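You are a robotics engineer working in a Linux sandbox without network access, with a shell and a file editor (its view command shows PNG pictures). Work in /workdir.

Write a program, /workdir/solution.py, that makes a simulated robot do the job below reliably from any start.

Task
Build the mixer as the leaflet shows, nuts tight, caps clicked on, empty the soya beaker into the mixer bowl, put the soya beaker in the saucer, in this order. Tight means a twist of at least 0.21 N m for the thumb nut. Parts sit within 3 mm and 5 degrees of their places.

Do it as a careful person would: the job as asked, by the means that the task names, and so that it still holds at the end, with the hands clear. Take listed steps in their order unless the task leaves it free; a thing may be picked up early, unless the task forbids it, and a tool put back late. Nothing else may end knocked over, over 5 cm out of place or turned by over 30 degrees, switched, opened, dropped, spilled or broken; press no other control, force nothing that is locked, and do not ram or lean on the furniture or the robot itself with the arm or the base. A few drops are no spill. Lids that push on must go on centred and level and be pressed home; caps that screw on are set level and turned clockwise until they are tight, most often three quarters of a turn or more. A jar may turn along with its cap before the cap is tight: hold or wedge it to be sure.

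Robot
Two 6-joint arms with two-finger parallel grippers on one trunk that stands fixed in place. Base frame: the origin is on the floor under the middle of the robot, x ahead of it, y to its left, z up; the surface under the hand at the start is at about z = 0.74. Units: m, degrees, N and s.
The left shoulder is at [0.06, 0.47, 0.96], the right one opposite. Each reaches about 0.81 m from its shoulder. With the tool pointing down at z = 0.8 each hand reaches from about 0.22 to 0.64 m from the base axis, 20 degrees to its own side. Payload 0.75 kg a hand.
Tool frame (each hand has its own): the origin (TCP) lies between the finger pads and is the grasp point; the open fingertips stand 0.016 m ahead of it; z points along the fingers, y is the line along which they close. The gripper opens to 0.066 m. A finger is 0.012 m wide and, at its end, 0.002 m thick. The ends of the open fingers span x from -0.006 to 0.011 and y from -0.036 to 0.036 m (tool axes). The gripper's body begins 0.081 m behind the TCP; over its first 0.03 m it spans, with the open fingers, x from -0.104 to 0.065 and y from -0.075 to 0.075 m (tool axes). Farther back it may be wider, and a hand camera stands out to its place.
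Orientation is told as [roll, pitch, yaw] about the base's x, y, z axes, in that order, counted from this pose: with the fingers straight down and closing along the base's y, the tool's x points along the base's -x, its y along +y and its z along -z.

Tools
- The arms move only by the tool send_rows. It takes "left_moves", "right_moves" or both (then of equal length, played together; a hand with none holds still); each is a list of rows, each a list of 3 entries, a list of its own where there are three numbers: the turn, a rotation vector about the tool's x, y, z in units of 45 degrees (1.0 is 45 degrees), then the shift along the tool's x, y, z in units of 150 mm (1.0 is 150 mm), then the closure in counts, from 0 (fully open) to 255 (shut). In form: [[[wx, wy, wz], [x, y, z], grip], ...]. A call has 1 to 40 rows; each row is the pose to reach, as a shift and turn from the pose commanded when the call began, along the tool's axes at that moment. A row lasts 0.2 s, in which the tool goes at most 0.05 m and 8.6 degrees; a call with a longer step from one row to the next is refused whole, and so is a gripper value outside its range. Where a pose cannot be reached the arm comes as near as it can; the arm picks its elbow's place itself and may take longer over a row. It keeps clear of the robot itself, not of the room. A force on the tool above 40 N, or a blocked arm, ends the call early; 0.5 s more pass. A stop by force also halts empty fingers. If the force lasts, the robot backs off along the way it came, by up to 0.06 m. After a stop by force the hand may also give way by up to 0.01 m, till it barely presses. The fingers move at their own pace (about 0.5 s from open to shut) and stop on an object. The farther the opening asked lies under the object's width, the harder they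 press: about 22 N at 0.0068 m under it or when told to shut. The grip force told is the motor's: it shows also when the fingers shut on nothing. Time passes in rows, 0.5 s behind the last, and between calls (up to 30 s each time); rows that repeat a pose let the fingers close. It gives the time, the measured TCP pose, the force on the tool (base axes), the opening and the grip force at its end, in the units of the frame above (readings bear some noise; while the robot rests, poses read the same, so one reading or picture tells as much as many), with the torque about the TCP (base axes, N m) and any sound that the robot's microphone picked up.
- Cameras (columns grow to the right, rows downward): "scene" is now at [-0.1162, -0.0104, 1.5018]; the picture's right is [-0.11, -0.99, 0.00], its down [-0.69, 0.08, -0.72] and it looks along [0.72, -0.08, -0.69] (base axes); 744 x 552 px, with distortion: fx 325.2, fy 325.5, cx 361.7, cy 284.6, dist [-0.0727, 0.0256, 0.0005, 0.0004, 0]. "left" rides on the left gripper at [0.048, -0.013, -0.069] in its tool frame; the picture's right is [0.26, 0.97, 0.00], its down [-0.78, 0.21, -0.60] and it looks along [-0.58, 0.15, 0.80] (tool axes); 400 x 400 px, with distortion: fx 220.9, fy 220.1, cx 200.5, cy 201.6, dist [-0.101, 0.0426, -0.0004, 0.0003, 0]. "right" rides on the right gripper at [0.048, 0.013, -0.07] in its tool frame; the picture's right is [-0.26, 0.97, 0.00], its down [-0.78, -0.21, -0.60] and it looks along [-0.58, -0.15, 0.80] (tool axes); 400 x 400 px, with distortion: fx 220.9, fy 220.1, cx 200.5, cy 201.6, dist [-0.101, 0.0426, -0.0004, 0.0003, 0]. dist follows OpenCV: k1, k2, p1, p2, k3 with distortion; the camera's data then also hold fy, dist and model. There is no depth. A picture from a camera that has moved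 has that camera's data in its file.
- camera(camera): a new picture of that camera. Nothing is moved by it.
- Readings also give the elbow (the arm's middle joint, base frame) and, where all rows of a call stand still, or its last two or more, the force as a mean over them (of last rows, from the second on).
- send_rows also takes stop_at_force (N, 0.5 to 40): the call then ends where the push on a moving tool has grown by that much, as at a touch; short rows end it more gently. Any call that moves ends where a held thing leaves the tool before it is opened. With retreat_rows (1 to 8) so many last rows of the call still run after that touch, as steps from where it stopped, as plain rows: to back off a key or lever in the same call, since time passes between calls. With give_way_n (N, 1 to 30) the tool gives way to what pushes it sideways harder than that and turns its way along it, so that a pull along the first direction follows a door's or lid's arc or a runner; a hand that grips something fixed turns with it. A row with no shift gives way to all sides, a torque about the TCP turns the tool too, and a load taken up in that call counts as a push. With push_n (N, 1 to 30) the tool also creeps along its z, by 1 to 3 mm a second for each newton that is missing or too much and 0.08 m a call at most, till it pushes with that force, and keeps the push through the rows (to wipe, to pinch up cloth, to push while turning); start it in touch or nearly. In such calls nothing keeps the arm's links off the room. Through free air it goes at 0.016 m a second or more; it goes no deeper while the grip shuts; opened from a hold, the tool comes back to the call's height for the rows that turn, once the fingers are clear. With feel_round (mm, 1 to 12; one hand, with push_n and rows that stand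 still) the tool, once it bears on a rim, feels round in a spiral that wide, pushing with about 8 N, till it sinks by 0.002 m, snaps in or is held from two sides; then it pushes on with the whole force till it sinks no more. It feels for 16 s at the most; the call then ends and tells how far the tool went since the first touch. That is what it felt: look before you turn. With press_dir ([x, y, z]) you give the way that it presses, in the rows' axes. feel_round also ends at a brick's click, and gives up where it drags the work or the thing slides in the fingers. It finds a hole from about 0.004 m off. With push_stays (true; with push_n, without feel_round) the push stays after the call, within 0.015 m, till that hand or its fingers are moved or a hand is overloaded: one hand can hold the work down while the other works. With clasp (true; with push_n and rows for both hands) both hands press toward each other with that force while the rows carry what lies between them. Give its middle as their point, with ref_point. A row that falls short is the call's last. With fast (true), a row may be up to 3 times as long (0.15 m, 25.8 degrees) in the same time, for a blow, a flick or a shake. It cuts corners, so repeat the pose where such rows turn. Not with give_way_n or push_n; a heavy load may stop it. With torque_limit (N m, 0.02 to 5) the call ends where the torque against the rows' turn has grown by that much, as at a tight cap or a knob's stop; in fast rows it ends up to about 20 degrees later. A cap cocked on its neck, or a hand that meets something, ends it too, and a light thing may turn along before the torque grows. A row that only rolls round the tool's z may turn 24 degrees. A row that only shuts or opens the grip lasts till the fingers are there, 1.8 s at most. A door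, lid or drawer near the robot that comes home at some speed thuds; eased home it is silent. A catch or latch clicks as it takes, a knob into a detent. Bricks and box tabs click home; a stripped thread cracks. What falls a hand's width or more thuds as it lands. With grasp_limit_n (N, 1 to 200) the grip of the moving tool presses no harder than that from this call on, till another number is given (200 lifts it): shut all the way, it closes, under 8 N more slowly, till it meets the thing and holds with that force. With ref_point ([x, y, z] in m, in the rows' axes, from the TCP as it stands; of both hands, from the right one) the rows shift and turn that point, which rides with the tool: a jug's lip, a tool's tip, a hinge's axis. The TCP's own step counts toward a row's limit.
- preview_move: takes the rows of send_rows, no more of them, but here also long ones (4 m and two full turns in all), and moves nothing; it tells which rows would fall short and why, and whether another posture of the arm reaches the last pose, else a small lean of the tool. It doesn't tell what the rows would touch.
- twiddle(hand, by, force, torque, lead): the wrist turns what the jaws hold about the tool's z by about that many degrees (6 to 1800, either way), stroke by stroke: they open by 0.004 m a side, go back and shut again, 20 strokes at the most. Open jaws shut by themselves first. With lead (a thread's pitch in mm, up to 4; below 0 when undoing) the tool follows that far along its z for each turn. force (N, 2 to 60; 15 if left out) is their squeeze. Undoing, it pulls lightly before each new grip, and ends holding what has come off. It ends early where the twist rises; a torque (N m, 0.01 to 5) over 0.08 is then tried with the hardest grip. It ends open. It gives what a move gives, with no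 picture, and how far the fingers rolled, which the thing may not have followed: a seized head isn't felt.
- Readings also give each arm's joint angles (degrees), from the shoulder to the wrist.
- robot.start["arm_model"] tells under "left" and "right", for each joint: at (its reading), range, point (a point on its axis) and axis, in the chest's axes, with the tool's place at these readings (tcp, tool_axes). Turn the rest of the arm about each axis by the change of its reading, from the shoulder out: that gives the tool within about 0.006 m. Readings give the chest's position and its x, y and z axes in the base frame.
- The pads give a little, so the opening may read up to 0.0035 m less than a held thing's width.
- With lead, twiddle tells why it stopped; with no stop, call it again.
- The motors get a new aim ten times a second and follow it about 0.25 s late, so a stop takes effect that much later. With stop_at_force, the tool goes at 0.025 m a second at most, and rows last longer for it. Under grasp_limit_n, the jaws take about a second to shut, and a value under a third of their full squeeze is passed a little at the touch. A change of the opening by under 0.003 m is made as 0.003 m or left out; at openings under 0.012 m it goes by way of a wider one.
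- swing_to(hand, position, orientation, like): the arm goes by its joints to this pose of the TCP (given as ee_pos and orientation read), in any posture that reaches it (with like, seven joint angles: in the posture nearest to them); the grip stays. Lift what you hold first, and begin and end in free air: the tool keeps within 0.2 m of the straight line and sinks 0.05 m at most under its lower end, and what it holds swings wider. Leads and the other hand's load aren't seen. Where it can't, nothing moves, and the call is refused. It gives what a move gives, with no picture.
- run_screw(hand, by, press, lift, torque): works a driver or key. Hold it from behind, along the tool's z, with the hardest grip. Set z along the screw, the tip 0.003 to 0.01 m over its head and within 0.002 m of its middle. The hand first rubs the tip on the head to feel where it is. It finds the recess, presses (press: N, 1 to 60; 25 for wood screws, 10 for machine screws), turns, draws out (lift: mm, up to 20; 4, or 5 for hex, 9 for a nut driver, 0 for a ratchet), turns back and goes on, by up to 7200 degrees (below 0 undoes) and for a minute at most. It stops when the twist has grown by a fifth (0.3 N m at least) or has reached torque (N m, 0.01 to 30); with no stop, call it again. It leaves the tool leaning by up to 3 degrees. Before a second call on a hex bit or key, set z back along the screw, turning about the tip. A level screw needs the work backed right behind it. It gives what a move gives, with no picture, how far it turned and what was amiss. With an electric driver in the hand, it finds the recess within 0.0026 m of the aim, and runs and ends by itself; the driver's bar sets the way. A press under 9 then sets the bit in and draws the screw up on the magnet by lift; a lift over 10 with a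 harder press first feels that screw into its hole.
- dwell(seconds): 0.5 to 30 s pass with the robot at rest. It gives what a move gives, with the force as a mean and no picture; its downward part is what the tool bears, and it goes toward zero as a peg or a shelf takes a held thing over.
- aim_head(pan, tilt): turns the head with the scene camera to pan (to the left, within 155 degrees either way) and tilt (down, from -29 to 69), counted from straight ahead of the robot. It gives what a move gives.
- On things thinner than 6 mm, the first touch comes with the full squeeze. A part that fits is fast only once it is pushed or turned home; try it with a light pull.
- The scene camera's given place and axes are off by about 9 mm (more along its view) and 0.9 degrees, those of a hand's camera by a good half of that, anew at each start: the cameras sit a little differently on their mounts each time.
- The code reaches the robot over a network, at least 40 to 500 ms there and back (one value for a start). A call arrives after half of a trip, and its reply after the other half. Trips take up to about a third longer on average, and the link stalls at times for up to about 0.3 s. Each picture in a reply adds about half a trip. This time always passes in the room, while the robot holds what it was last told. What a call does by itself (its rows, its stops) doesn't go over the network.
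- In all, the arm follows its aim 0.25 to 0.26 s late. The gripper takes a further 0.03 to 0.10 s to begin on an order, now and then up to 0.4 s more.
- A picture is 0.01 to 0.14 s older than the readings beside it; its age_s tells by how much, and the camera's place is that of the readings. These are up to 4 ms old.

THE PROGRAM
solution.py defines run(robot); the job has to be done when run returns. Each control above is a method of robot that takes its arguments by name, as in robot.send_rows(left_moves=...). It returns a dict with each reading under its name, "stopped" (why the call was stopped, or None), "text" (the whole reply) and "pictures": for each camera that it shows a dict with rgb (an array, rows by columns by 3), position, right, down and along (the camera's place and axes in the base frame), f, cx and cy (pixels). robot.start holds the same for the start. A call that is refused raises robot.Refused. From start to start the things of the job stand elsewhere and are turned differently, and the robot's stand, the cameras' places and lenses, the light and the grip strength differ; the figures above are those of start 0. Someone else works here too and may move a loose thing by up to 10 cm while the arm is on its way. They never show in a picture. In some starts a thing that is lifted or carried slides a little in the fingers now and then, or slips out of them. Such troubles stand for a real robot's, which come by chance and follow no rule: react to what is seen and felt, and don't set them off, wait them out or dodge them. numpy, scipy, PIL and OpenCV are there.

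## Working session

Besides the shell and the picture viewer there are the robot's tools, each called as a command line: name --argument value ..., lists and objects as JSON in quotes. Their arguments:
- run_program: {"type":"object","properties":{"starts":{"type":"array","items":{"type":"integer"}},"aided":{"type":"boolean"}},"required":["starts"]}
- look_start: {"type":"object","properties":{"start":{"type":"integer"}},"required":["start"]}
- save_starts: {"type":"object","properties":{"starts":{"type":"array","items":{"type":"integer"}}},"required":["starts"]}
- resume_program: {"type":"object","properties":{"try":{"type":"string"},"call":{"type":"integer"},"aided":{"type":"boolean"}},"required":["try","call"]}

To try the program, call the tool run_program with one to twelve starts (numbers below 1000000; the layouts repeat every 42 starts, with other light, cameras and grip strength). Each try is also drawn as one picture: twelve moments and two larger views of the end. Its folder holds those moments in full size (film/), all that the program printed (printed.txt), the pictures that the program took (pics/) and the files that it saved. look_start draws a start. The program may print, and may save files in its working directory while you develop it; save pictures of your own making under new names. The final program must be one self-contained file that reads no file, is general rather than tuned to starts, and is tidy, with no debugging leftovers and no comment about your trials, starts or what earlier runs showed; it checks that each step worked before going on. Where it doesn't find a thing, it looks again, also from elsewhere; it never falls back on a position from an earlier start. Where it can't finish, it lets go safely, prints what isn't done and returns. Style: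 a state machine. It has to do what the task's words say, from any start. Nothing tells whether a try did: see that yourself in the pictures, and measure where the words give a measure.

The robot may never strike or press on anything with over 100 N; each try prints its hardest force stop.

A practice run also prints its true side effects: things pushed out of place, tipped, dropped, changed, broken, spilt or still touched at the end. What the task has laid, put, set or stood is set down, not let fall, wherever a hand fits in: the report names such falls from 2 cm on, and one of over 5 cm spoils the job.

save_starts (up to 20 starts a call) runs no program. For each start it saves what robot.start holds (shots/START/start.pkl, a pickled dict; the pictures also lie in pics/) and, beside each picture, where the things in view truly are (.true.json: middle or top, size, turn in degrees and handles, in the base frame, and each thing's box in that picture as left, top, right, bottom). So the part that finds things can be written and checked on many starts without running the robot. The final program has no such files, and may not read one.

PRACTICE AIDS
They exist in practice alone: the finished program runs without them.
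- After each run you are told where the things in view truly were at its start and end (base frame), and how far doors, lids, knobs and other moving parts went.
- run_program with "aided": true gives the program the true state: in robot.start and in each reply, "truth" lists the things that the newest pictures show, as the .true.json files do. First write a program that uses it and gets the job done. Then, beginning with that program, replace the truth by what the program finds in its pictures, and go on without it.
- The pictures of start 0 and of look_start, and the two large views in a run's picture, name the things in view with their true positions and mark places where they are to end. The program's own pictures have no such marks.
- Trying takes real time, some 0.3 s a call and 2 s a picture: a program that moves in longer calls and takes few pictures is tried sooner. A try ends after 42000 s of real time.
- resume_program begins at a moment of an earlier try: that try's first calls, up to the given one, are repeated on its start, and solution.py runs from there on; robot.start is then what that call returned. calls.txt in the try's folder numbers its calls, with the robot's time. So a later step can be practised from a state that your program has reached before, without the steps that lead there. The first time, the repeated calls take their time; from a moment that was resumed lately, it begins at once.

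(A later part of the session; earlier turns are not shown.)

```bash
cd /workdir && cat src/i_hand.py src/j_carry.py
```

```text
# ---------------------------------------------------------------------------
# The hands: looking, travelling, taking hold and letting go
# ---------------------------------------------------------------------------

PAD_X = 1.5 * MM
TIP = np.array([4, 0, 16]) * MM
VIEWING_TURNS = [rot_z(yaw * DEG) @ rot_y(lean * DEG) @ rot_x(tip * DEG) @ TOOL_DOWN
                 for yaw in range(0, 360, 15) for lean in range(-45, 61, 15) for tip in (0, -20, 20)]


def backed(T, distance):
    return T @ pose(p=(0, 0, -distance))


# A way to take a thing: the tool's pose in the thing's frame as it is held, and as the fingers come in.
Grasp = namedtuple("Grasp", "held entry pinch lean")


def grasps(kind, T, rough=False):
    """The ways to pinch a thing that lies at T. Rough ones may also come in tipped to a side."""
    upright, back = T[:3, :3], inv(T)
    if not kind.period and abs(T[2, 2]) < 0.99:
        upright = upright @ rot_z(heading(T[2, :2]))
    for pinch in kind.pinches:
        y, point = upright @ pinch.closing, T[:3, 3] + upright @ pinch.point
        if pinch.rough <= rough and abs(y[2] - (pinch.closing[2] if abs(pinch.closing[2]) < 0.5 else 0)) < 0.12:
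            down, pads = unit(y * y[2] - UP), pose(p=[-PAD_X, 0, -pinch.depth])
            for lean, tip in itertools.product(pinch.leans, (0, -11, 11) if pinch.rough else (0,)):
                z = down * np.cos(lean * DEG) + cross(y, down) * np.sin(lean * DEG)
                at = back @ pose(np.column_stack([cross(y, z), y, z]), point)
                yield Grasp(at @ pads, at @ pose(rot_x(tip * DEG)) @ pads, pinch, np.hypot(lean, 4 * tip))


class Hand(Arm):
    def __init__(self, robot, world, side):
        super().__init__(robot, world.estimator, side)
        self.world, self.parked = world, True
        self.home = pose(TOOL_DOWN, [0.33, -0.42 * self.sign, 1.08])

    def wake(self):
        """Goes to its resting place and finds out how its camera is mounted."""
        self.swing(self.home)
        self.read(self.robot.dwell(seconds=1))
        self.camera = Camera(self)
        for gap in (0.066, 0.03, 0.066):
            self.set_grip(gap, 2)
            self.camera.calibrate()

    # Looking

    def look(self, *wanted, others=3):
        """Takes a picture and fits the wanted things in it, and the largest others. True if all wanted showed."""
        view = self.view = self.camera.shoot()
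        sizes = {}
        for thing in self.world.things:
            if thing.known and thing not in wanted and not thing.held and thing.name != "leaflet":
                shown = view.pixels_of(apply(thing.pose, thing.shape.edges[::12, :3]))[1]
                sizes[thing] = shown.mean() * np.sqrt(thing.shape.radius) / norm(thing.middle - view.pose[:3, 3]) ** 2
        largest = [thing for thing in sorted(sizes, key=sizes.get, reverse=True)[:others] if sizes[thing] > 0.3]
        seen = {thing: observe(view, thing, thing in wanted) for thing in [*largest, *wanted]}
        return all(seen[thing] for thing in wanted)

    def viewpoints(self, point, distance, sight=-UP, high=False):
        """Tool poses with their costs, best first, from which the camera sees a point, as nearly along sight
        as may be. High ones keep away from wherever a thing might stand."""
        ray = self.camera.local[:3, :3] @ unit([0, -0.15, 1])
        spot = self.camera.local[:3, 3] + ray * distance
        poses = np.array([pose(R, point - R @ spot) for R in VIEWING_TURNS])
        costs = self.strain(poses) + (np.arccos(np.minimum(poses[:, :3, :3] @ ray @ sight, 1)) / (30 * DEG)) ** 2
        costs += 0.1 * np.abs(self.readings_for(poses) - self.q).sum(1)
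        if high:
            costs[(poses[:, 2, 3] < TABLE_Z + 0.19) | (poses[:, 0, 3] > 0.56)] = np.inf
        obstacles = self.world.obstacles()
        screens = [(thing.shape, inv(thing.pose)) for thing in self.world.standing()
                   if thing.shape.distance(apply(inv(thing.pose), [point]), 1.0) > 0]
        for k in np.argsort(costs)[:np.isfinite(costs).sum()]:
            eye = apply(poses[k], self.camera.local[:3, 3])
            hidden = not high and any(shape.hides(apply(back, eye), apply(back, [point + unit(eye - point) * 0.015]),
                                                  4 * MM)[0] for shape, back in screens)
            if not hidden and self.clearance(obstacles, poses[k], self.OPENING) > 0.024:
                yield costs[k], poses[k]

    def peer(self, point, distance, sight=-UP, high=False, wanted=()):
        """Goes where the camera sees the point, and looks. Returns the view."""
        for _, T in itertools.islice(self.viewpoints(point, distance, sight, high), 15):
            if self.route(T):
                self.travel(T)
                if self.grip:
                    self.set_grip(self.OPENING)
                self.look(*wanted)
                return self.view
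        raise Setback("the %s hand finds no place to look from" % self.side)

    def view_cost(self, T):
        """Grows as the camera sees the fingertips more from the side than from above."""
        sight = T[..., 2, :3] @ unit([-0.048, 0, 0.08])
        return (np.maximum(0, np.arccos(np.clip(-sight, -1, 1)) - 35 * DEG) / (25 * DEG)) ** 2

    # Travelling

    def clearance(self, obstacles, T, gap=None, load=True):
        shape = hand_shape(round((self.gap if gap is None else gap) / MM))
        least = obstacles.clearance(shape, T)
        if T[0, 3] < 0.42 and T[2, 3] < 1.0:
            x, y, z = apply(self.chain(self.readings_for(T))[0], shape.cloud).T
            ahead_of_trunk = np.minimum(x - 0.178, np.hypot(x - 0.06, np.abs(y) - 0.47) - 0.195)
            least = min(least, np.maximum(ahead_of_trunk, z - 0.84).min())
        if self.held and load:
            least = min(least, obstacles.clearance(self.held.shape, T @ self.held.local))
        return least

    def keeps_clear(self, obstacles, path, margin):
        return all(self.clearance(obstacles, self.tool_at(q)) > margin for q in path)

    def way_up(self, obstacles, T, height):
        """Readings from T up to a height with room to spare; drawn in toward the shoulder if need be."""
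        start = self.readings_for(T)
        margin = min(5 * MM, self.clearance(obstacles, T) - MM)
        inward = unit((self.shoulder - T[:3, 3]) * [1, 1, 0])
        for pull in (0, 0.02, 0.05, 0.09, 0.15):
            top = pose(T[:3, :3], T[:3, 3] + UP * max(0, height - T[2, 3]) + inward * pull)
            path = self.straight(top, start=T)
            if path and self.clearance(obstacles, top) > 0.022 and self.keeps_clear(obstacles, path, margin):
                return [start] + path
        return None

    def way_across(self, a, b):
        """By the joints; straight when the hand carries a vessel that has to stay level."""
        if self.held and self.held.name in ("bowl", "beaker"):
            return self.straight(self.tool_at(b), start=self.tool_at(a))
        count = int(np.abs((b - a) * [0.6, 0.6, 0.5, 0.25, 0.25, 0.15]).max() / 0.02) + 1
        return [a + (b - a) * (k + 1) / count for k in range(count)]

    def route(self, goal, start=None):
        """Legs of readings that lead clear of everything to goal, or None."""
        start = self.pose if start is None else start
        obstacles = self.world.obstacles()
        gap = pose_gap(goal, start)
        if norm(gap[:3]) + 0.15 * norm(gap[3:]) < 0.09:
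            path = self.straight(goal, 0.012, start)
            margin = min(8 * MM, self.clearance(obstacles, start) - MM, self.clearance(obstacles, goal) - MM)
            if path and self.keeps_clear(obstacles, path, margin):
                return [path]
        for height in np.arange(min(start[2, 3], goal[2, 3]), 1.16, 0.025):
            up = self.way_up(obstacles, start, height)
            down = up and self.way_up(obstacles, goal, height)
            across = down and self.way_across(up[-1], down[-1])
            if across and self.keeps_clear(obstacles, across, 0.02):
                return [up[1:], across, down[-2::-1]]
        return None

    def park(self):
        if not self.parked:
            self.travel(self.home)
            self.parked = True

    def travel(self, goal):
        """Goes clear of everything to goal. The other hand makes way first."""
        self.other.park()
        self.parked = False
        legs = self.route(goal) if self.solve(goal) is not None else None
        if legs is None:
            raise Setback("no clear way for the %s hand" % self.side)
        stride = 1 if self.held and self.held.name == "beaker" else 2
        self.follow([q for leg in legs for q in leg[stride - 1:-1:stride] + leg[-1:] * 2])
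        self.check()

    def check(self):
        """Raises a setback if the last move was cut short or the load is gone."""
        if self.held and self.gap < self.held_gap - max(3 * MM, 0.2 * self.held_gap):
            thing, self.held = self.held, None
            thing.attach(self.estimator)
            thing.known = False
            raise Setback("the %s slipped out of the fingers" % thing.name)
        if self.stopped:
            raise Setback("the %s arm was stopped: %s" % (self.side, self.stopped))

    # Taking hold and letting go

    def access(self, T, pinch, around, everything):
        """The opening, the way back and the least clearance with which the tool can come in to T, or None."""
        for extra in (20 * MM, 13 * MM, 8 * MM)[2 * (pinch.width == HUB_WALL * MM):]:
            opening = min(self.OPENING, pinch.width + extra)
            least = self.clearance(around, T, opening, False)
            if least < 0.8 * MM:
                continue
            for distance in (0.02, 0.04, 0.06, 0.08, 0.1):
                above = backed(T, distance)
                if self.solve(above) is None or self.clearance(around, above, opening, False) < 3 * MM:
                    break
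                if distance > 0.03 and self.clearance(everything, above, opening, False) > min(12 * MM, extra / 2):
                    return opening, distance, least
        return None

    def take(self, thing, grasp):
        """Closes the fingers on the thing, and tells the filter where that leaves it in the hand."""
        pinch = self.pinch = grasp.pinch
        self.set_grip(0, 2)
        if abs(self.gap - pinch.width) > 4.5 * MM:
            self.set_grip(min(pinch.width + 12 * MM, self.OPENING), 2)
            thing.examined = False
            raise Setback("the fingers did not close on the %s as meant" % thing.name)
        local, R = inv(self.pose) @ thing.pose, inv(grasp.held)[:3, :3]
        if not thing.kind.period and not pinch.closing[2]:
            R = rot_between(R[:, 2], local[:3, 2] * [1, 0, 1]) @ R
        point = apply(grasp.held, [PAD_X, 0, pinch.depth])
        A = np.eye(6)
        A[:3, 3:] = skew(R @ point)
        thing.reset(self, pose(R, apply(local, point) * [1, 0, 1] - R @ point),
                    A @ variances([1.5, 0.5, 1.5], [1.5, 2.5, 1.5]) @ A.T)
        self.held, self.held_gap = thing, self.gap

    def let_go(self):
        thing, self.held = self.held, None
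        thing.attach(self.estimator)
        self.set_grip(min(self.pinch.width + (7 if self.pinch.width == HUB_WALL * MM else 12) * MM, self.OPENING), 2)

    def lift(self, height):
        """Goes straight up, drawing in toward the shoulder where the reach asks for it."""
        inward = unit((self.shoulder - self.pose[:3, 3]) * [1, 1, 0])
        goals = (nudged(self.pose, np.r_[UP + inward * share, 0, 0, 0] * height) for share in (0, 0.2, 0.5, 1))
        self.move(next((goal for goal in goals if self.straight(goal)), self.pose), 0.012)

    def withdraw(self, distance=0.035):
        """Draws the open fingers back along themselves."""
        if self.straight(backed(self.pose, distance)):
            self.move(backed(self.pose, distance), 0.012)
        else:
            self.lift(distance)
# ---------------------------------------------------------------------------
# Carrying: choosing a grasp that suits both ends of the way, picking up, setting down
# ---------------------------------------------------------------------------

Plan = namedtuple("Plan", "cost hand grasp opening back target")
LIFT = 0.035
HOVER = 4 * MM
HOPELESS = 25.0


def carrying_costs(hand, ways, start, targets, rise, finesse):
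    """How awkward it is for the arm to go with each grasp (rows) from start to each target (columns)."""
    at_start = start @ np.array([way.entry for way in ways])
    cost = (0.5 * hand.strain(at_start) + 0.1 * hand.strain(raised(at_start, LIFT)) + 0.3 * hand.view_cost(at_start) +
            [0.3 * (way.lean / 45) ** 2 + 0.5 * way.pinch.rough for way in ways])
    costs, some = np.full((len(ways), len(targets)), np.inf), np.isfinite(cost)
    at_end = targets[None] @ np.array([way.held for way in ways])[some, None]
    roll = hand.readings_for(at_end)[..., 5] - hand.readings_for(at_start[some])[:, None, 5]
    costs[some] = cost[some, None] + 0.05 * np.abs(roll) + finesse * (
        0.5 * hand.strain(at_end) + 0.5 * hand.strain(raised(at_end, rise)) + hand.view_cost(at_end) +
        2 * (1 + at_end[..., 2, 2]))
    return costs


def exit_room(hand, around, T, pinch, rise):
    """How near the hand comes to other things as it comes down to T, opens and draws back."""
    opening = min(pinch.width + 8 * MM, hand.OPENING)
    poses = [raised(T, height) for height in (0, rise / 2, rise)] + [backed(T, 0.025)]
    return min(hand.clearance(around, P, opening, False) for P in poses)


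def plan_carry(hands, thing, start, targets, rise, extra=0.0, rough=False, foresee=False, only=None):
    """The best way to take the thing from start to one of the targets, coming down from rise above it."""
    world, targets, ways = thing.world, np.array(targets), list(filter(only, grasps(thing.kind, start, rough)))
    if not ways:
        return None
    costs = np.array([carrying_costs(hand, ways, start, targets, rise, 0.4 if rough else 1) + extra for hand in hands])
    around, near_start = world.obstacles(thing), world.obstacles(thing, foresee=foresee)
    everything = world.obstacles(thing, foresee=foresee)
    everything.add(thing.shape, start)
    entries, exits, best = {}, {}, None
    for h, i, j in zip(*np.unravel_index(np.argsort(costs, None)[:np.isfinite(costs).sum()], costs.shape)):
        hand, way, cost = hands[h], ways[i], costs[h, i, j]
        if best and cost > best.cost or len(exits) > 500:
            break
        if (h, i) not in entries:
            entries[h, i] = hand.access(start @ way.entry, way.pinch, near_start, everything)
        if entries[h, i]:
            end = targets[j] @ way.held
            key = h, way.pinch.width, np.round(end, 2).tobytes()
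            if key not in exits:
                exits[key] = exit_room(hand, around, end, way.pinch, rise)
            opening, back, least = entries[h, i]
            cost += 0.3 * (soft(least, 6 * MM, 0) + soft(exits[key], 6 * MM, 0) + soft(opening - way.pinch.width, 0.02, 0))
            if exits[key] > 0.3 * MM and (not best or cost < best.cost):
                best = Plan(cost, hand, way, opening, back, targets[j])
    return best


def free_spots(thing, R, room_map, shoulder, most):
    """Poses, with their costs, in which the thing may be put aside, turned by R."""
    shape, xy = thing.shape, CELLS[::3, ::3].reshape(-1, 2)
    footprint = (shape.cloud[::max(1, len(shape.cloud) // 60)] - shape.centre) @ R[:2].T
    room = read_map(room_map, xy[:, None] + footprint).min(1)
    reach = np.linalg.norm(xy - shoulder[:2], axis=1)
    costs = 0.5 * ((reach - 0.42) / 0.12) ** 2 + 2 * soft(room, 0.05, 0.012) ** 2 + soft(xy[:, 0], 0.32, 0.26)
    costs[(room < 0.012) | (xy[:, 0] < 0.27) | (reach > 0.72)] = np.inf
    for _ in range(most):
        k = costs.argmin()
        if np.isfinite(costs[k]):
            yield costs[k], resting_pose(shape, R, xy[k], TABLE_Z)
            costs[np.linalg.norm(xy - xy[k], axis=1) < 0.06] = np.inf


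def ways_to_rest(thing):
    """Upright, and on its side as well unless it stands upright now; in every heading that matters."""
    kind = thing.kind
    turns = [rot_z(yaw * DEG) for yaw in range(0, round(kind.period / DEG) or 1, 15)]
    if kind.topples and thing.pose[2, 2] < 0.5:
        turns += [rot_z(yaw * DEG) @ ON_ITS_SIDE for yaw in range(0, 360, 30)]
    return turns


def plan_staging(hands, thing, targets, rise):
    """The best way to put the thing where it is handier for going on to the targets.
    The plan's cost is that of both ways."""
    room_map, targets, spots = thing.world.room_map(thing), np.array(targets), []
    turns = ways_to_rest(thing)
    finisher = min(hands, key=lambda hand: norm(hand.shoulder - targets[0][:3, 3]))
    for R in turns:
        for cost, T in free_spots(thing, R, room_map, finisher.shoulder, 30 if (R == turns[0]).all() and len(turns) != 12 else 8):
            ways = list(grasps(thing.kind, T))
            onward = min(carrying_costs(hand, ways, T, targets[::1 + len(targets) // 12], rise, 1).min() for hand in hands)
            spots.append([cost + min(onward, HOPELESS - 5 * T[2, 2]), T, cost, False])
    for _ in range(8):
        spots = sorted(spots, key=first)[:150]
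        poses = [(T, spot) for spot in spots for T in thing.kind.alike(spot[1])]
        plan = spots and plan_carry(hands, thing, thing.pose, [T for T, _ in poses], LIFT,
                                    np.array([spot[0] for _, spot in poses]), rough=True)
        if not plan:
            return None
        spot = next(spot for T, spot in poses if (T == plan.target).all())
        if spot[3]:
            break
        onward = plan_carry(hands, thing, spot[1], targets, rise, foresee=True)
        cost = spot[2] + (onward.cost if onward else HOPELESS - 5 * spot[1][2, 2])
        plan, worse = plan._replace(cost=plan.cost + cost - spot[0]), cost > spot[0] + 0.7
        spot[0], spot[3] = cost, True
        if not worse:
            break
    return plan


def take_hold(thing, plan):
    """Brings the fingers round the thing, looking at it twice on the way, and closes them."""
    hand, planned = plan.hand, thing.pose

    def goal(back):
        return backed(thing.pose @ plan.grasp.entry, back)

    def confirm():
        if not hand.look(thing, others=2) and not hand.look(thing, others=0):
            thing.known = False
            raise Setback("the %s is not where it was seen" % thing.name)
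        if norm(thing.pose[:3, 3] - planned[:3, 3]) > 12 * MM:
            raise Setback("the %s lies elsewhere than planned for" % thing.name)

    hand.set_grip(plan.opening)
    hand.travel(goal(plan.back))
    confirm()
    hand.settle(goal(plan.back), across=2.5 * MM, along=8 * MM, lean=3 * DEG, tries=2)
    hand.move(goal(0.018))
    hand.check()
    confirm()
    hand.settle(goal(0.018), across=1.2 * MM, along=5 * MM, lean=1.5 * DEG, tries=3)
    hand.move(goal(0), 0.01)
    hand.settle(goal(0), across=1.2 * MM, along=1.0 * MM, lean=1.5 * DEG, tries=3)
    hand.check()
    hand.take(thing, plan.grasp)


def pick_up(thing, plan):
    hand, world, start = plan.hand, thing.world, thing.pose
    take_hold(thing, plan)
    if thing.name == "sleeve" and start[2, 2] > 0.9 and start[2, 3] > TABLE_Z + 4 * MM:
        world.pegs.append((PEG, start))
    hand.lift(LIFT)
    hand.check()
    hand.look(thing, others=1)


def resting_tool_pose(thing, target, tool_axes):
    """The tool's pose, near the planned turn tool_axes, that holds the thing as it would rest at target."""
    R = target[:3, :3] if thing.kind.period else tool_axes @ thing.local[:3, :3]
    R = rot_between(R[:, 2], target[:3, 2]) @ R
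    return pose(R, apply(target, thing.shape.centre) - R @ thing.shape.centre) @ inv(thing.local)


def set_down(hand, target, tool_axes, support=None):
    """Lowers what the hand holds till it rests at target, lets go and draws back."""
    thing, around = hand.held, [support] if support else []
    local = inv(support.pose) @ target if support else target

    def goal(height):
        return raised(resting_tool_pose(thing, support.pose @ local if support else local, tool_axes), height)

    hand.travel(goal(LIFT))
    if not hand.look(*around, thing) and support and support.missed:
        support.known = False
        raise Setback("the %s is not where it was seen" % support.name)
    hand.move(goal(HOVER + 2 * MM), 0.01)
    hand.check()
    foot = apply(thing.local, thing.shape.centre)
    hand.settle(goal(0), foot, across=2 * MM, along=3 * MM, lean=1.5 * DEG, tries=3, hover=HOVER + 2 * MM)
    for _ in range(3):
        aim = min(apply(hand.pose, foot)[2], apply(goal(0), foot)[2]) - 6 * MM
        hand.dip(foot, apply(hand.pose, foot)[2] - aim)
        hand.check()
        if apply(hand.pose, foot)[2] > aim + 2.5 * MM:
            break
    hand.relax()
    hand.let_go()
    thing.reset(thing.estimator, resting_pose(thing.shape, rot_between(thing.pose[:3, 2], target[:3, 2]) @ thing.pose[:3, :3],
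                                              thing.middle[:2], TABLE_Z + 3 * MM * bool(support)),
                variances([2.5, 2.5, 0.2 + bool(support)], [0.05, 0.05, 3]))
    hand.withdraw()
    thing.known = hand.look(thing)
    thing.examined = thing.known and target[2, 2] > 0.9


def put_aside(hand):
    """Sets what the hand holds on a free spot, the same way up as it is held."""
    thing, world = hand.held, hand.world
    room_map, obstacles, options = world.room_map(), world.obstacles(), []
    axis = thing.pose[:3, 2]
    level = UP if axis[2] > 0.7 or not thing.kind.topples else -UP if axis[2] < -0.7 else axis * [1, 1, 0]
    for yaw in range(0, 360, 20):
        R = rot_z(yaw * DEG) @ rot_between(axis, level) @ thing.pose[:3, :3]
        for cost, target in free_spots(thing, R, room_map, hand.shoulder, 12):
            T = target @ inv(thing.local)
            options.append((cost + hand.strain(T) + hand.strain(raised(T, LIFT)), target, T))
    for cost, target, T in sorted(options, key=first)[:60]:
        if cost < np.inf and exit_room(hand, obstacles, T, hand.pinch, LIFT) > 0 and hand.route(raised(T, LIFT)):
            return set_down(hand, target, T[:3, :3])
    raise Setback("there is no free spot for the %s" % thing.name)
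```

```bash
cd /workdir && cat src/k_seat.py src/l_walk.py src/m_pour.py
```

```text
# ---------------------------------------------------------------------------
# Fitting a held part onto a pin or into a hole, tightening nuts, pressing caps home
# ---------------------------------------------------------------------------

# Where a part belongs: its pose on a parent, the height over that pose at which it first has to
# find its way in, the height from which it comes down, and how high it may stay when let go.
Seat = namedtuple("Seat", "parent local entry rise proud")

SEARCH = [np.zeros(3)] * 2 + [rot_z(a * DEG)[:, 0] * r * MM for r, turns in
                              ((1.2, (0, 180, 60, 240, 120, 300)), (0, (0,)), (2.3, range(30, 1100, 135)))
                              for a in turns]
PITCH = 1.25 * MM


class Fitting:
    """Brings the part in a hand down to its seat."""

    def __init__(self, hand, seat, plan):
        self.hand, self.seat, self.thing = hand, seat, hand.held
        self.local = inv(seat.parent.pose) @ plan.target
        self.tool_axes = (plan.target @ plan.grasp.held)[:3, :3]
        self.offset, self.rattles = np.zeros(3), 0

    @property
    def foot(self):
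        return self.thing.local[:3, 3]

    @property
    def height(self):
        return (self.thing.pose - self.seat.parent.pose @ self.local)[2, 3]

    def goal(self, height):
        """The tool's pose that holds the part upright at a height over its seat."""
        seated = self.seat.parent.pose @ self.local
        R = seated[:3, :3] if self.thing.kind.period else self.tool_axes @ self.thing.local[:3, :3]
        return pose(rot_between(R[:, 2], UP) @ R, seated[:3, 3] + self.offset + UP * height) @ inv(self.thing.local)

    def look(self):
        return self.hand.look(self.seat.parent, self.thing, others=2)

    def approach(self):
        hand, seat = self.hand, self.seat
        hand.travel(self.goal(seat.rise + 0.02))
        self.look()
        hand.move(self.goal(seat.rise + 0.006))
        hand.check()
        self.look()
        if seat.rise > seat.entry + MM:
            hand.settle(self.goal(seat.rise + HOVER), self.foot, across=1.2 * MM, tries=3)
            hand.move(self.goal(seat.entry + HOVER), 0.008, contact=True)
            hand.check()
            self.look()

    def find_way_in(self, entry, depth=7 * MM):
        """Pecks at the entry, on and then around where it is seen, until the part sinks in."""
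        hand, middle = self.hand, self.offset
        for count, offset in enumerate(SEARCH):
            self.offset = middle + offset
            hand.settle(self.goal(entry), self.foot, across=0.7 * MM, along=2 * MM, tries=4, hover=HOVER)
            hand.dip(self.foot, self.height - entry + depth)
            hand.check()
            self.pecked(entry)
            if self.height < max(entry - 0.5 * depth, 1.5 * MM):
                self.offset = middle + offset / 2
                return True
            hand.dip(self.foot, -HOVER)
            if count % 2 == 0:
                self.look()
        return False

    def pecked(self, entry):
        pass

    def sink(self):
        """Goes on down till the part is home or something stops it."""
        hand, proud = self.hand, self.seat.proud
        while self.height > proud + 6 * MM:
            aim = max(self.height - 20 * MM, proud)
            hand.move(self.goal(aim), 0.008, contact=True)
            hand.check()
            if self.height > aim + 4 * MM:
                break
        for push in (5 * MM, 10 * MM):
            hand.dip(self.foot, np.clip(self.height - proud + 2 * MM, 0, 5 * MM) + push)
            hand.check()
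            if self.height < proud:
                break
        hand.relax()

    def rattle(self, reach, turn, bearing=6 * MM):
        """Bears lightly on the part and sways it to and fro through the middle of its play."""
        hand, path = self.hand, []
        goal = self.goal(self.height - bearing)
        foot = apply(goal, self.foot)
        for k in range(25):
            sway = rot_z(k * 10 * DEG + self.rattles)[:, 0] * reach * np.sin(k * np.pi / 3)
            R = rot_z(turn * np.sin(k * np.pi / 4))
            path.append(hand.readings_for(pose(R, foot - R @ foot + sway) @ goal))
        self.rattles += 1
        hand.follow(path, contact=True)
        hand.check()

    def work_down(self):
        """Works the part down past every ledge on its way. True if it gets home."""
        for _ in range(6):
            self.sink()
            if self.height < self.seat.proud + 0.5 * MM:
                return True
            self.rattle(6 * MM, 2.5 * DEG * bool(self.thing.kind.period))
        return False

    def let_go(self):
        """Leaves the part on its parent, draws back and looks at it."""
        hand, thing, seat = self.hand, self.thing, self.seat
        height = max(self.height, 0)
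        hand.let_go()
        R = self.local[:3, :3] if thing.kind.period else np.eye(3)
        thing.reset(seat.parent, pose(R, seat.local[:3, 3] + UP * height / 2),
                    variances([0.6, 0.6, 1 + height / MM], [0.4, 0.4, 2]))
        hand.withdraw()
        return hand.look(seat.parent, thing)


def tighten(hand, nut, seat):
    """Runs a nut down its thread stroke by stroke and then pulls it tight. True if it bears the twist."""
    stand, axis_point = seat.parent, np.array([0, 0, 12 * MM])
    height = np.clip((nut.local - seat.local)[2, 3], 0, 7 * MM)

    def over_nut(above, roll):
        T = raised(pose(TOOL_DOWN, apply(stand.pose, seat.local[:3, 3])), height + 19 * MM + above)
        for _ in range(2):
            T = T @ pose(rot_z(roll - hand.readings_for(T)[5]))
        return T

    def roll(by, step, **options):
        start, count = hand.command.copy(), int(abs(by) / step) + 1
        sinking = np.eye(6)[1] * -PITCH / (2 * np.pi) / hand.levers(axis_point)[2, 1] * bool(options)
        return hand.send([start + (np.eye(6)[5] + sinking) * by * (k + 1) / count for k in range(count)], **options)

    hand.set_grip(0.042)
    hand.travel(over_nut(0.03, -150 * DEG))
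    for stroke in range(14):
        hand.look(stand, nut, others=1)
        if stroke == 0:
            hand.settle(over_nut(0.03, -150 * DEG), axis_point, across=1.5 * MM, along=5 * MM, tries=2)
            hand.move(over_nut(0, -150 * DEG), 0.01)
        hand.settle(over_nut(0, -150 * DEG), axis_point, across=1.2 * MM, along=1.2 * MM, tries=3)
        hand.check()
        hand.set_grip(0, 2)
        if not 0.022 < hand.gap < 0.03:
            hand.set_grip(0.042, 2)
            raise Setback("the fingers did not close on the nut")
        if height > 6 * MM:
            hand.dip(axis_point, 4 * MM)
        start = hand.q[5]
        roll(295 * DEG, 12 * DEG, torque_limit=0.15)
        stopped, turned, twist = hand.stopped, hand.q[5] - start, 0.0
        height = max(0.0, height - turned / (2 * np.pi) * PITCH)
        while stopped and hand.command[5] < hand.HIGHEST[5] and hand.q[5] - start - turned < 15 * DEG and twist < 0.42:
            hand.ramp(hand.command + np.eye(6)[5] * 3 * DEG, 1, 2)
            twist = max(twist, -hand.twist)
        hand.relax()
        hand.set_grip(0.042, 2)
        nut.local = raised(nut.local, height - (nut.local - seat.local)[2, 3])
        nut.loosen(variances([0, 0, 1.0], 0))
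        if twist > 0.36:
            hand.withdraw()
            hand.look(stand, nut)
            return (nut.local - seat.local)[2, 3] < 2 * MM
        roll(-150 * DEG - hand.q[5], 22 * DEG)
        hand.check()
        hand.look(nut, others=0)
        height = np.clip((nut.local - seat.local)[2, 3], 0, 7 * MM)
    hand.withdraw()
    return False


def press(hand, cap):
    """Presses on a cap with the fingertips, harder and harder till it clicks. True if it does."""
    obstacles, options = hand.world.obstacles(cap), []

    def on_top(R, above):
        return pose(R, apply(cap.pose, UP * cap.shape.corners[:, 2].max()) + UP * above - R @ TIP)

    for yaw, lean in itertools.product(range(0, 360, 20), (0, -8, 8, -15, 15)):
        T = on_top(rot_z(yaw * DEG) @ rot_y(lean * DEG) @ TOOL_DOWN, 0)
        if hand.clearance(obstacles, raised(T, -8 * MM), 5 * MM) > 3 * MM:
            options.append((hand.strain(T) + hand.strain(raised(T, 0.03)) + hand.view_cost(T) + (lean / 10) ** 2, T))
    R = min(options, key=first, default=(0, hand.home))[1][:3, :3]
    hand.set_grip(0.03)
    hand.travel(on_top(R, 0.028))
    hand.move(on_top(R, 0.01))
    if not hand.look(cap.parent, cap) and not hand.look(cap):
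        raise Setback("the %s does not show on its pin" % cap.name)
    hand.set_grip(5 * MM, 2)
    hand.settle(on_top(R, 0), TIP, across=0.8 * MM, hover=HOVER)
    hand.dip(TIP, 2 * HOVER)
    hand.heard, touch = "", apply(hand.pose, TIP)
    for force in range(6, 35, 4):
        hand.bear(hand.q, -UP * force, TIP)
        if "click" in hand.heard or hand.stopped or norm((apply(hand.pose, TIP) - touch)[:2]) > 6 * MM:
            break
    clicked = "click" in hand.heard
    hand.relax(4)
    hand.lift(0.02)
    hand.set_grip(0.03)
    cap.loosen(variances([0, 0, 4], 0))
    hand.look(cap.parent, cap)
    return clicked
# ---------------------------------------------------------------------------
# Walking the stand, by its posts, to where the right hand can work on it from straight above
# ---------------------------------------------------------------------------

# A pull on the post at one end (1 or -1) by a way on the table, and the stand's places (x, y, heading) on it.
Drag = namedtuple("Drag", "end way places")
POST = POST_X * MM
PLATE = np.array([0.145, 0.075])
TRAIL = 0.24
DRAGS = np.array([(end, bearing * DEG, length) for end in (1, -1) for bearing in range(0, 360, 15)
                  for length in (0.025, 0.045, 0.07, 0.1, 0.14, 0.18)])


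def along(angles):
    return np.stack([np.cos(angles), np.sin(angles)], -1)


def place_of(T):
    return np.r_[T[:2, 3], heading(T[:, 0])]


def pose_at(place):
    return pose(rot_z(place[2]), np.r_[place[:2], TABLE_Z])


def dragged(places, end, bearing, length):
    """Where the stand gets to: it follows the pulled post as a trailer does."""
    pointing = places[..., 2] + np.pi * (end < 0)
    post = places[..., :2] + POST * along(pointing) + along(bearing) * length[..., None]
    off = wrap(pointing - bearing)
    turn = 2 * np.arctan(np.tan(off / 2) * np.exp(-length / TRAIL)) - off
    return np.concatenate([post - POST * along(pointing + turn), (places[..., 2] + turn)[..., None]], -1)


def plate_distances(places, points):
    """How far the points lie outside the stand's plate, for each of its places."""
    off, axis = points - places[..., None, :2], along(places[..., None, 2])
    beyond = np.abs(np.stack([(off * axis).sum(-1), (off * axis[..., ::-1] * [-1, 1]).sum(-1)], -1)) - PLATE
    return np.linalg.norm(np.maximum(beyond, 0), axis=-1)


def unhandiness(places, left, right):
    """How badly places suit the work: both posts are for the right hand, the middle for the left as well."""
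    posts = places[..., None, :2] + POST * along(places[..., None, 2]) * [[1], [-1]]
    reach = np.linalg.norm(posts - right.shoulder[:2], axis=-1)
    across = np.linalg.norm(places[..., :2] - left.shoulder[:2], axis=-1)
    return ((np.maximum(reach - 0.515, 0) / 0.03) ** 2 + (np.maximum(0.31 - posts[..., 0], 0) / 0.02) ** 2).sum(-1) + (
        np.maximum(across - 0.68, 0) / 0.04) ** 2


def pull_costs(hand, posts, bearing):
    """How awkward it is to pull posts; an arm reaches less far for a pull along itself."""
    off = posts - hand.shoulder[:2]
    radial = np.abs((unit(off) * along(bearing)).sum(-1))
    beyond = np.linalg.norm(off, axis=-1) - (0.72 - 0.07 * soft(radial, 0.5, 1))
    return np.where((beyond < 0) & (posts[..., 0] > 0.27), soft(beyond, -0.06, 0), np.inf)


def plan_walks(hands, stand):
    """Walks, best first, as their cost, their drags and the things that have to make way."""
    world, walks = stand.world, []
    things = [thing for thing in world.standing(stand) if thing.loose]
    outlines = []
    for thing in things:
        points = apply(thing.pose, thing.shape.cloud)
        points = points[points[:, 2] < TABLE_Z + 0.14, :2]
        outlines.append(points[np.unique(np.round(points / 0.02), axis=0, return_index=True)[1]].astype(np.float32))
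    bother = np.array([{"bridge": 3, "bowl": 4}.get(thing.name, 1.5) if thing.kind.pinches else 1e3 for thing in things])
    beam = [(0.0, place_of(stand.pose), [], np.zeros(len(things), bool))]
    end, bearing, length = DRAGS.T
    for _ in range(4):
        steps = []
        for spent, place, drags, hit in beam:
            places = np.stack([dragged(place, end, bearing, length * share) for share in (0, 0.25, 0.5, 0.75, 1)], 1)
            posts = places[..., :2] + POST * along(places[..., 2]) * end[:, None, None]
            axial = np.cos(place[2] - bearing) * end
            cost = spent + 1 + 3 * length + 0.7 * np.abs(axial) ** 3 + np.min(
                [pull_costs(hand, posts, bearing[:, None]).max(1) for hand in hands], 0)
            corners = places[:, -1, 0] - np.abs(along(places[:, -1, 2])) @ PLATE
            for k in np.flatnonzero(np.isfinite(cost) & (axial > -0.55) & (corners > world.table[0, 0] + 0.01)):
                steps.append([cost[k] + 2 * np.log1p(unhandiness(places[k, -1], *hands)), cost[k], hit,
                              drags + [Drag(end[k], along(bearing[k]) * length[k], places[k])]])
        steps = sorted(steps, key=first)[:2500]
        swept = np.array([step[3][-1].places[1:] for step in steps], np.float32).reshape(-1, 4, 3)
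        room = np.array([plate_distances(swept, outline).min((1, 2)) for outline in outlines]).T
        beam, taken = [], set()
        for step, hit in zip(steps, room < 0.02):
            step[2] = step[2] | hit
            step[0] += step[2] @ bother
        for rank, spent, hit, drags in sorted(steps, key=first):
            place = drags[-1].places[-1]
            walks.append((spent + hit @ bother + unhandiness(place, *hands), drags, hit))
            cell = tuple(np.round(place / [0.02, 0.02, 0.15]))
            if rank < 1e3 and cell not in taken and len(beam) < 60:
                taken.add(cell)
                beam.append((spent, place, drags, hit))
    return [(cost, drags, list(itertools.compress(things, hit)))
            for cost, drags, hit in sorted(walks, key=first)[:300] if cost < 1e3]


def plan_pull(hands, stand, drag, *gone):
    """The hand and the tool's first pose for a drag, with the post crossing a finger that pushes it; or None."""
    obstacles, options = stand.world.obstacles(stand, *gone), []
    post, way = apply(stand.pose, [POST * drag.end, 0, 0]), np.r_[drag.way, 0]
    for skew_angle, side, lean, height in itertools.product(range(-45, 46, 15), (0, 180), (30, 45, 58), (0.06, 0.085)):
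        for sign in (1, -1):
            R = rot_z(heading(way) + (90 + side + skew_angle) * DEG) @ rot_y(sign * lean * DEG) @ TOOL_DOWN
            T = pose(R, post + UP * height - R @ [PAD_X, 0, -2 * MM])
            poses = np.array([backed(T, 0.05)] + [nudged(T, np.r_[way * share, 0, 0, 0]) for share in (0, 0.33, 0.66, 1)])
            for hand in hands:
                cost = hand.strain(poses).max() + 0.3 * hand.view_cost(T) + (skew_angle / 40) ** 2 + 10 * height
                options.append((cost, hand, poses))
    for cost, hand, poses in sorted(options, key=first):
        if cost < 12 and all(hand.clearance(obstacles, T, 0.034) > 0.012 for T in poses):
            far_posts = [pose_at(place) @ pose(p=(-POST * drag.end, 0, 0)) for place in drag.places[[0, 0, 2, 2, 4]]]
            if all(hand.clearance(Obstacles([(BARE_POST, far)], -1), T, 0.034) > 0.012 for far, T in zip(far_posts, poses)):
                return hand, poses[1]
    return None


def pull(hand, stand, drag, grasp):
    """Takes the post and draws it along, pushing harder only as long as it lags."""
    local = inv(stand.pose) @ grasp
    hand.set_grip(0.034)
    for back in (0.05, 0.025):
        (hand.travel if back > 0.03 else hand.move)(backed(stand.pose @ local, back))
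        if not hand.look(stand) and not hand.look(stand):
            raise Setback("the stand is not where it was seen")
    hand.move(stand.pose @ local, 0.01)
    hand.settle(stand.pose @ local, across=2 * MM, along=3 * MM, lean=2 * DEG, tries=2)
    hand.check()
    hand.set_grip(0, 2)
    try:
        if not 3 * MM < hand.gap < 12 * MM:
            raise Setback("the fingers did not close on the post")
        start, force, way = hand.pose, np.zeros(3), np.r_[drag.way, 0]
        for _ in range(8 + int(norm(way) / 0.01)):
            done = (hand.pose - start)[:3, 3] @ unit(way)
            if done > norm(way) - 4 * MM or hand.stopped or hand.gap < 3 * MM:
                break
            aim = nudged(start, np.r_[unit(way) * min(done + 0.02, norm(way)), 0, 0, 0])
            hand.bear(hand.readings_for(aim), force, np.zeros(3))
            force = force + 220 * (aim - hand.pose)[:3, 3] * [1, 1, 0]
            force *= min(1, 28 / max(norm(force), 1))
        hand.relax(3)
        moved = (hand.pose - start)[:2, 3]
        place = dragged(place_of(stand.pose), np.array(drag.end), np.array(heading(moved)), np.array(norm(moved)))
        A = np.eye(6)
        A[:3, 3:] = skew(np.r_[along(place[2]) * POST * drag.end, 0])
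        stand.reset(stand.estimator, pose_at(place), A @ variances([4, 4, 0.2], [0.05, 0.05, 1.5 + 25 * norm(moved)]) @ A.T)
    finally:
        hand.set_grip(0.04, 2)
        hand.withdraw(0.05)
# ---------------------------------------------------------------------------
# Pouring from the beaker into the bowl, beside the bridge
# ---------------------------------------------------------------------------

# The beaker's tilt, how far its lip is then from the bridge's middle line, and the lip's height on the stand.
POUR = np.array([(0, 56, 186), (15, 56, 176), (30, 55, 156), (45, 54, 131), (60, 53, 116), (75, 52, 106),
                 (90, 52, 100), (105, 53, 99), (118, 55, 99)]) * [DEG, MM, MM]
LIP = np.array([27.9, 0, 85]) * MM


def pouring_poses(side, slant, steps=POUR):
    """The beaker's poses on the stand, its x toward the lip; it tips at a slant to the way to the bridge."""
    toward = rot_z(-side * np.pi / 2 + slant)
    return np.array([pose(toward @ rot_y(tilt), np.array([-toward[0, 0] * 0.02, side * out, height]) -
                          toward @ rot_y(tilt) @ LIP) for tilt, out, height in steps])


def pouring_options(hand, beaker, stand, holds):
    """Ways to pour that keep clear of the mixer, best first: cost, hold, side, slant and the hold's turn."""
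    obstacles, options = beaker.world.obstacles(beaker), []
    spins = np.array([pose(rot_z(angle * DEG)) for angle in range(0, 360, 10)])
    for (k, hold), side, slant in itertools.product(enumerate(holds), (1, -1), np.arange(-60, 61, 15) * DEG):
        tools = (stand.pose @ pouring_poses(side, slant))[None] @ (spins @ hold)[:, None]
        jumps = np.abs(np.diff(hand.readings_for(tools), axis=1)).max((1, 2))
        costs = hand.strain(tools).mean(1) + (slant / (45 * DEG)) ** 2 + np.where(jumps < 45 * DEG, jumps, np.inf)
        options += [(cost, k, side, slant, spin, poses) for cost, spin, poses in zip(costs, spins, tools) if cost < 15]
    for cost, k, side, slant, spin, poses in sorted(options, key=first):
        if all(hand.clearance(obstacles, T, 0.056, False) > 8 * MM for T in poses[::-1]):
            yield cost, k, side, slant, spin


def plan_pour(hand, beaker, stand):
    """A grasp with which the hand can pick the beaker up and pour, or None."""
    ways = {way.lean * np.sign(way.held[2, 0]): way for way in grasps(beaker.kind, beaker.pose)}
    holds, best, tried = [way.held for way in ways.values()], None, set()
    for cost, k, side, slant, spin in pouring_options(hand, beaker, stand, holds):
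        if best and cost > best.cost or len(tried) == len(holds):
            break
        if k not in tried:
            tried.add(k)
            first_pose = stand.pose @ pouring_poses(side, slant)[0] @ spin
            plan = plan_carry([hand], beaker, beaker.pose, beaker.kind.alike(first_pose), 0.0, cost,
                              only=lambda way: abs(way.held[2, 0] - holds[k][2, 0]) < 0.01)
            best = plan if plan and (not best or plan.cost < best.cost) else best
    return best


def pour(hand, stand):
    """Tips the beaker slowly over the bowl, shakes it a little, and rights it again."""
    beaker = hand.held
    option = next(pouring_options(hand, beaker, stand, [inv(beaker.local)]), None)
    if option is None:
        raise Setback("the beaker can't be poured as it is held")
    _, _, side, slant, spin = option
    tilts = np.r_[0:45:7.5, 45:118:2.5, 118] * DEG
    steps = np.column_stack([np.interp(tilts, POUR[:, 0], column) for column in POUR.T])

    def tools():
        return stand.pose @ pouring_poses(side, slant, steps) @ spin @ inv(beaker.local)

    hand.travel(tools()[0])
    hand.look(stand, beaker)
    lip = apply(beaker.local @ inv(spin), LIP)
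    for part in np.split(np.arange(len(tilts)), [1, 6, 14]):
        hand.follow(list(hand.readings_for(tools()[part]).repeat(1 + (part[0] > 5), 0)))
        hand.check()
        hand.settle(tools()[part[-1]], lip, across=3 * MM, along=3 * MM, lean=3 * DEG, tries=1)
    path = hand.readings_for(tools())
    hand.follow([path[k] for k in (-1, -1, -4, -1, -4, -1, -1, -1, -1)] + list(path[:6:-3]) + list(path[6::-1]))
    hand.check()


def shows_beans(view, beaker):
    """Whether the beaker's floor shows anything but its own plain colour; None if it can't be seen."""
    floor = np.array([rot_z(a * DEG)[:, 0] * r * MM + UP * 6 * MM for r in range(0, 20, 2) for a in range(0, 360, 15)])
    pixels, shown = view.pixels_of(apply(beaker.pose, floor))
    shown &= ~beaker.shape.hides(apply(inv(beaker.pose), view.pose[:3, 3]), floor, -2 * MM)
    if shown.mean() < 0.6:
        return None
    return sample(view.looks(MATERIALS.index("orange")), pixels[None, shown]).mean() < 0.9
```

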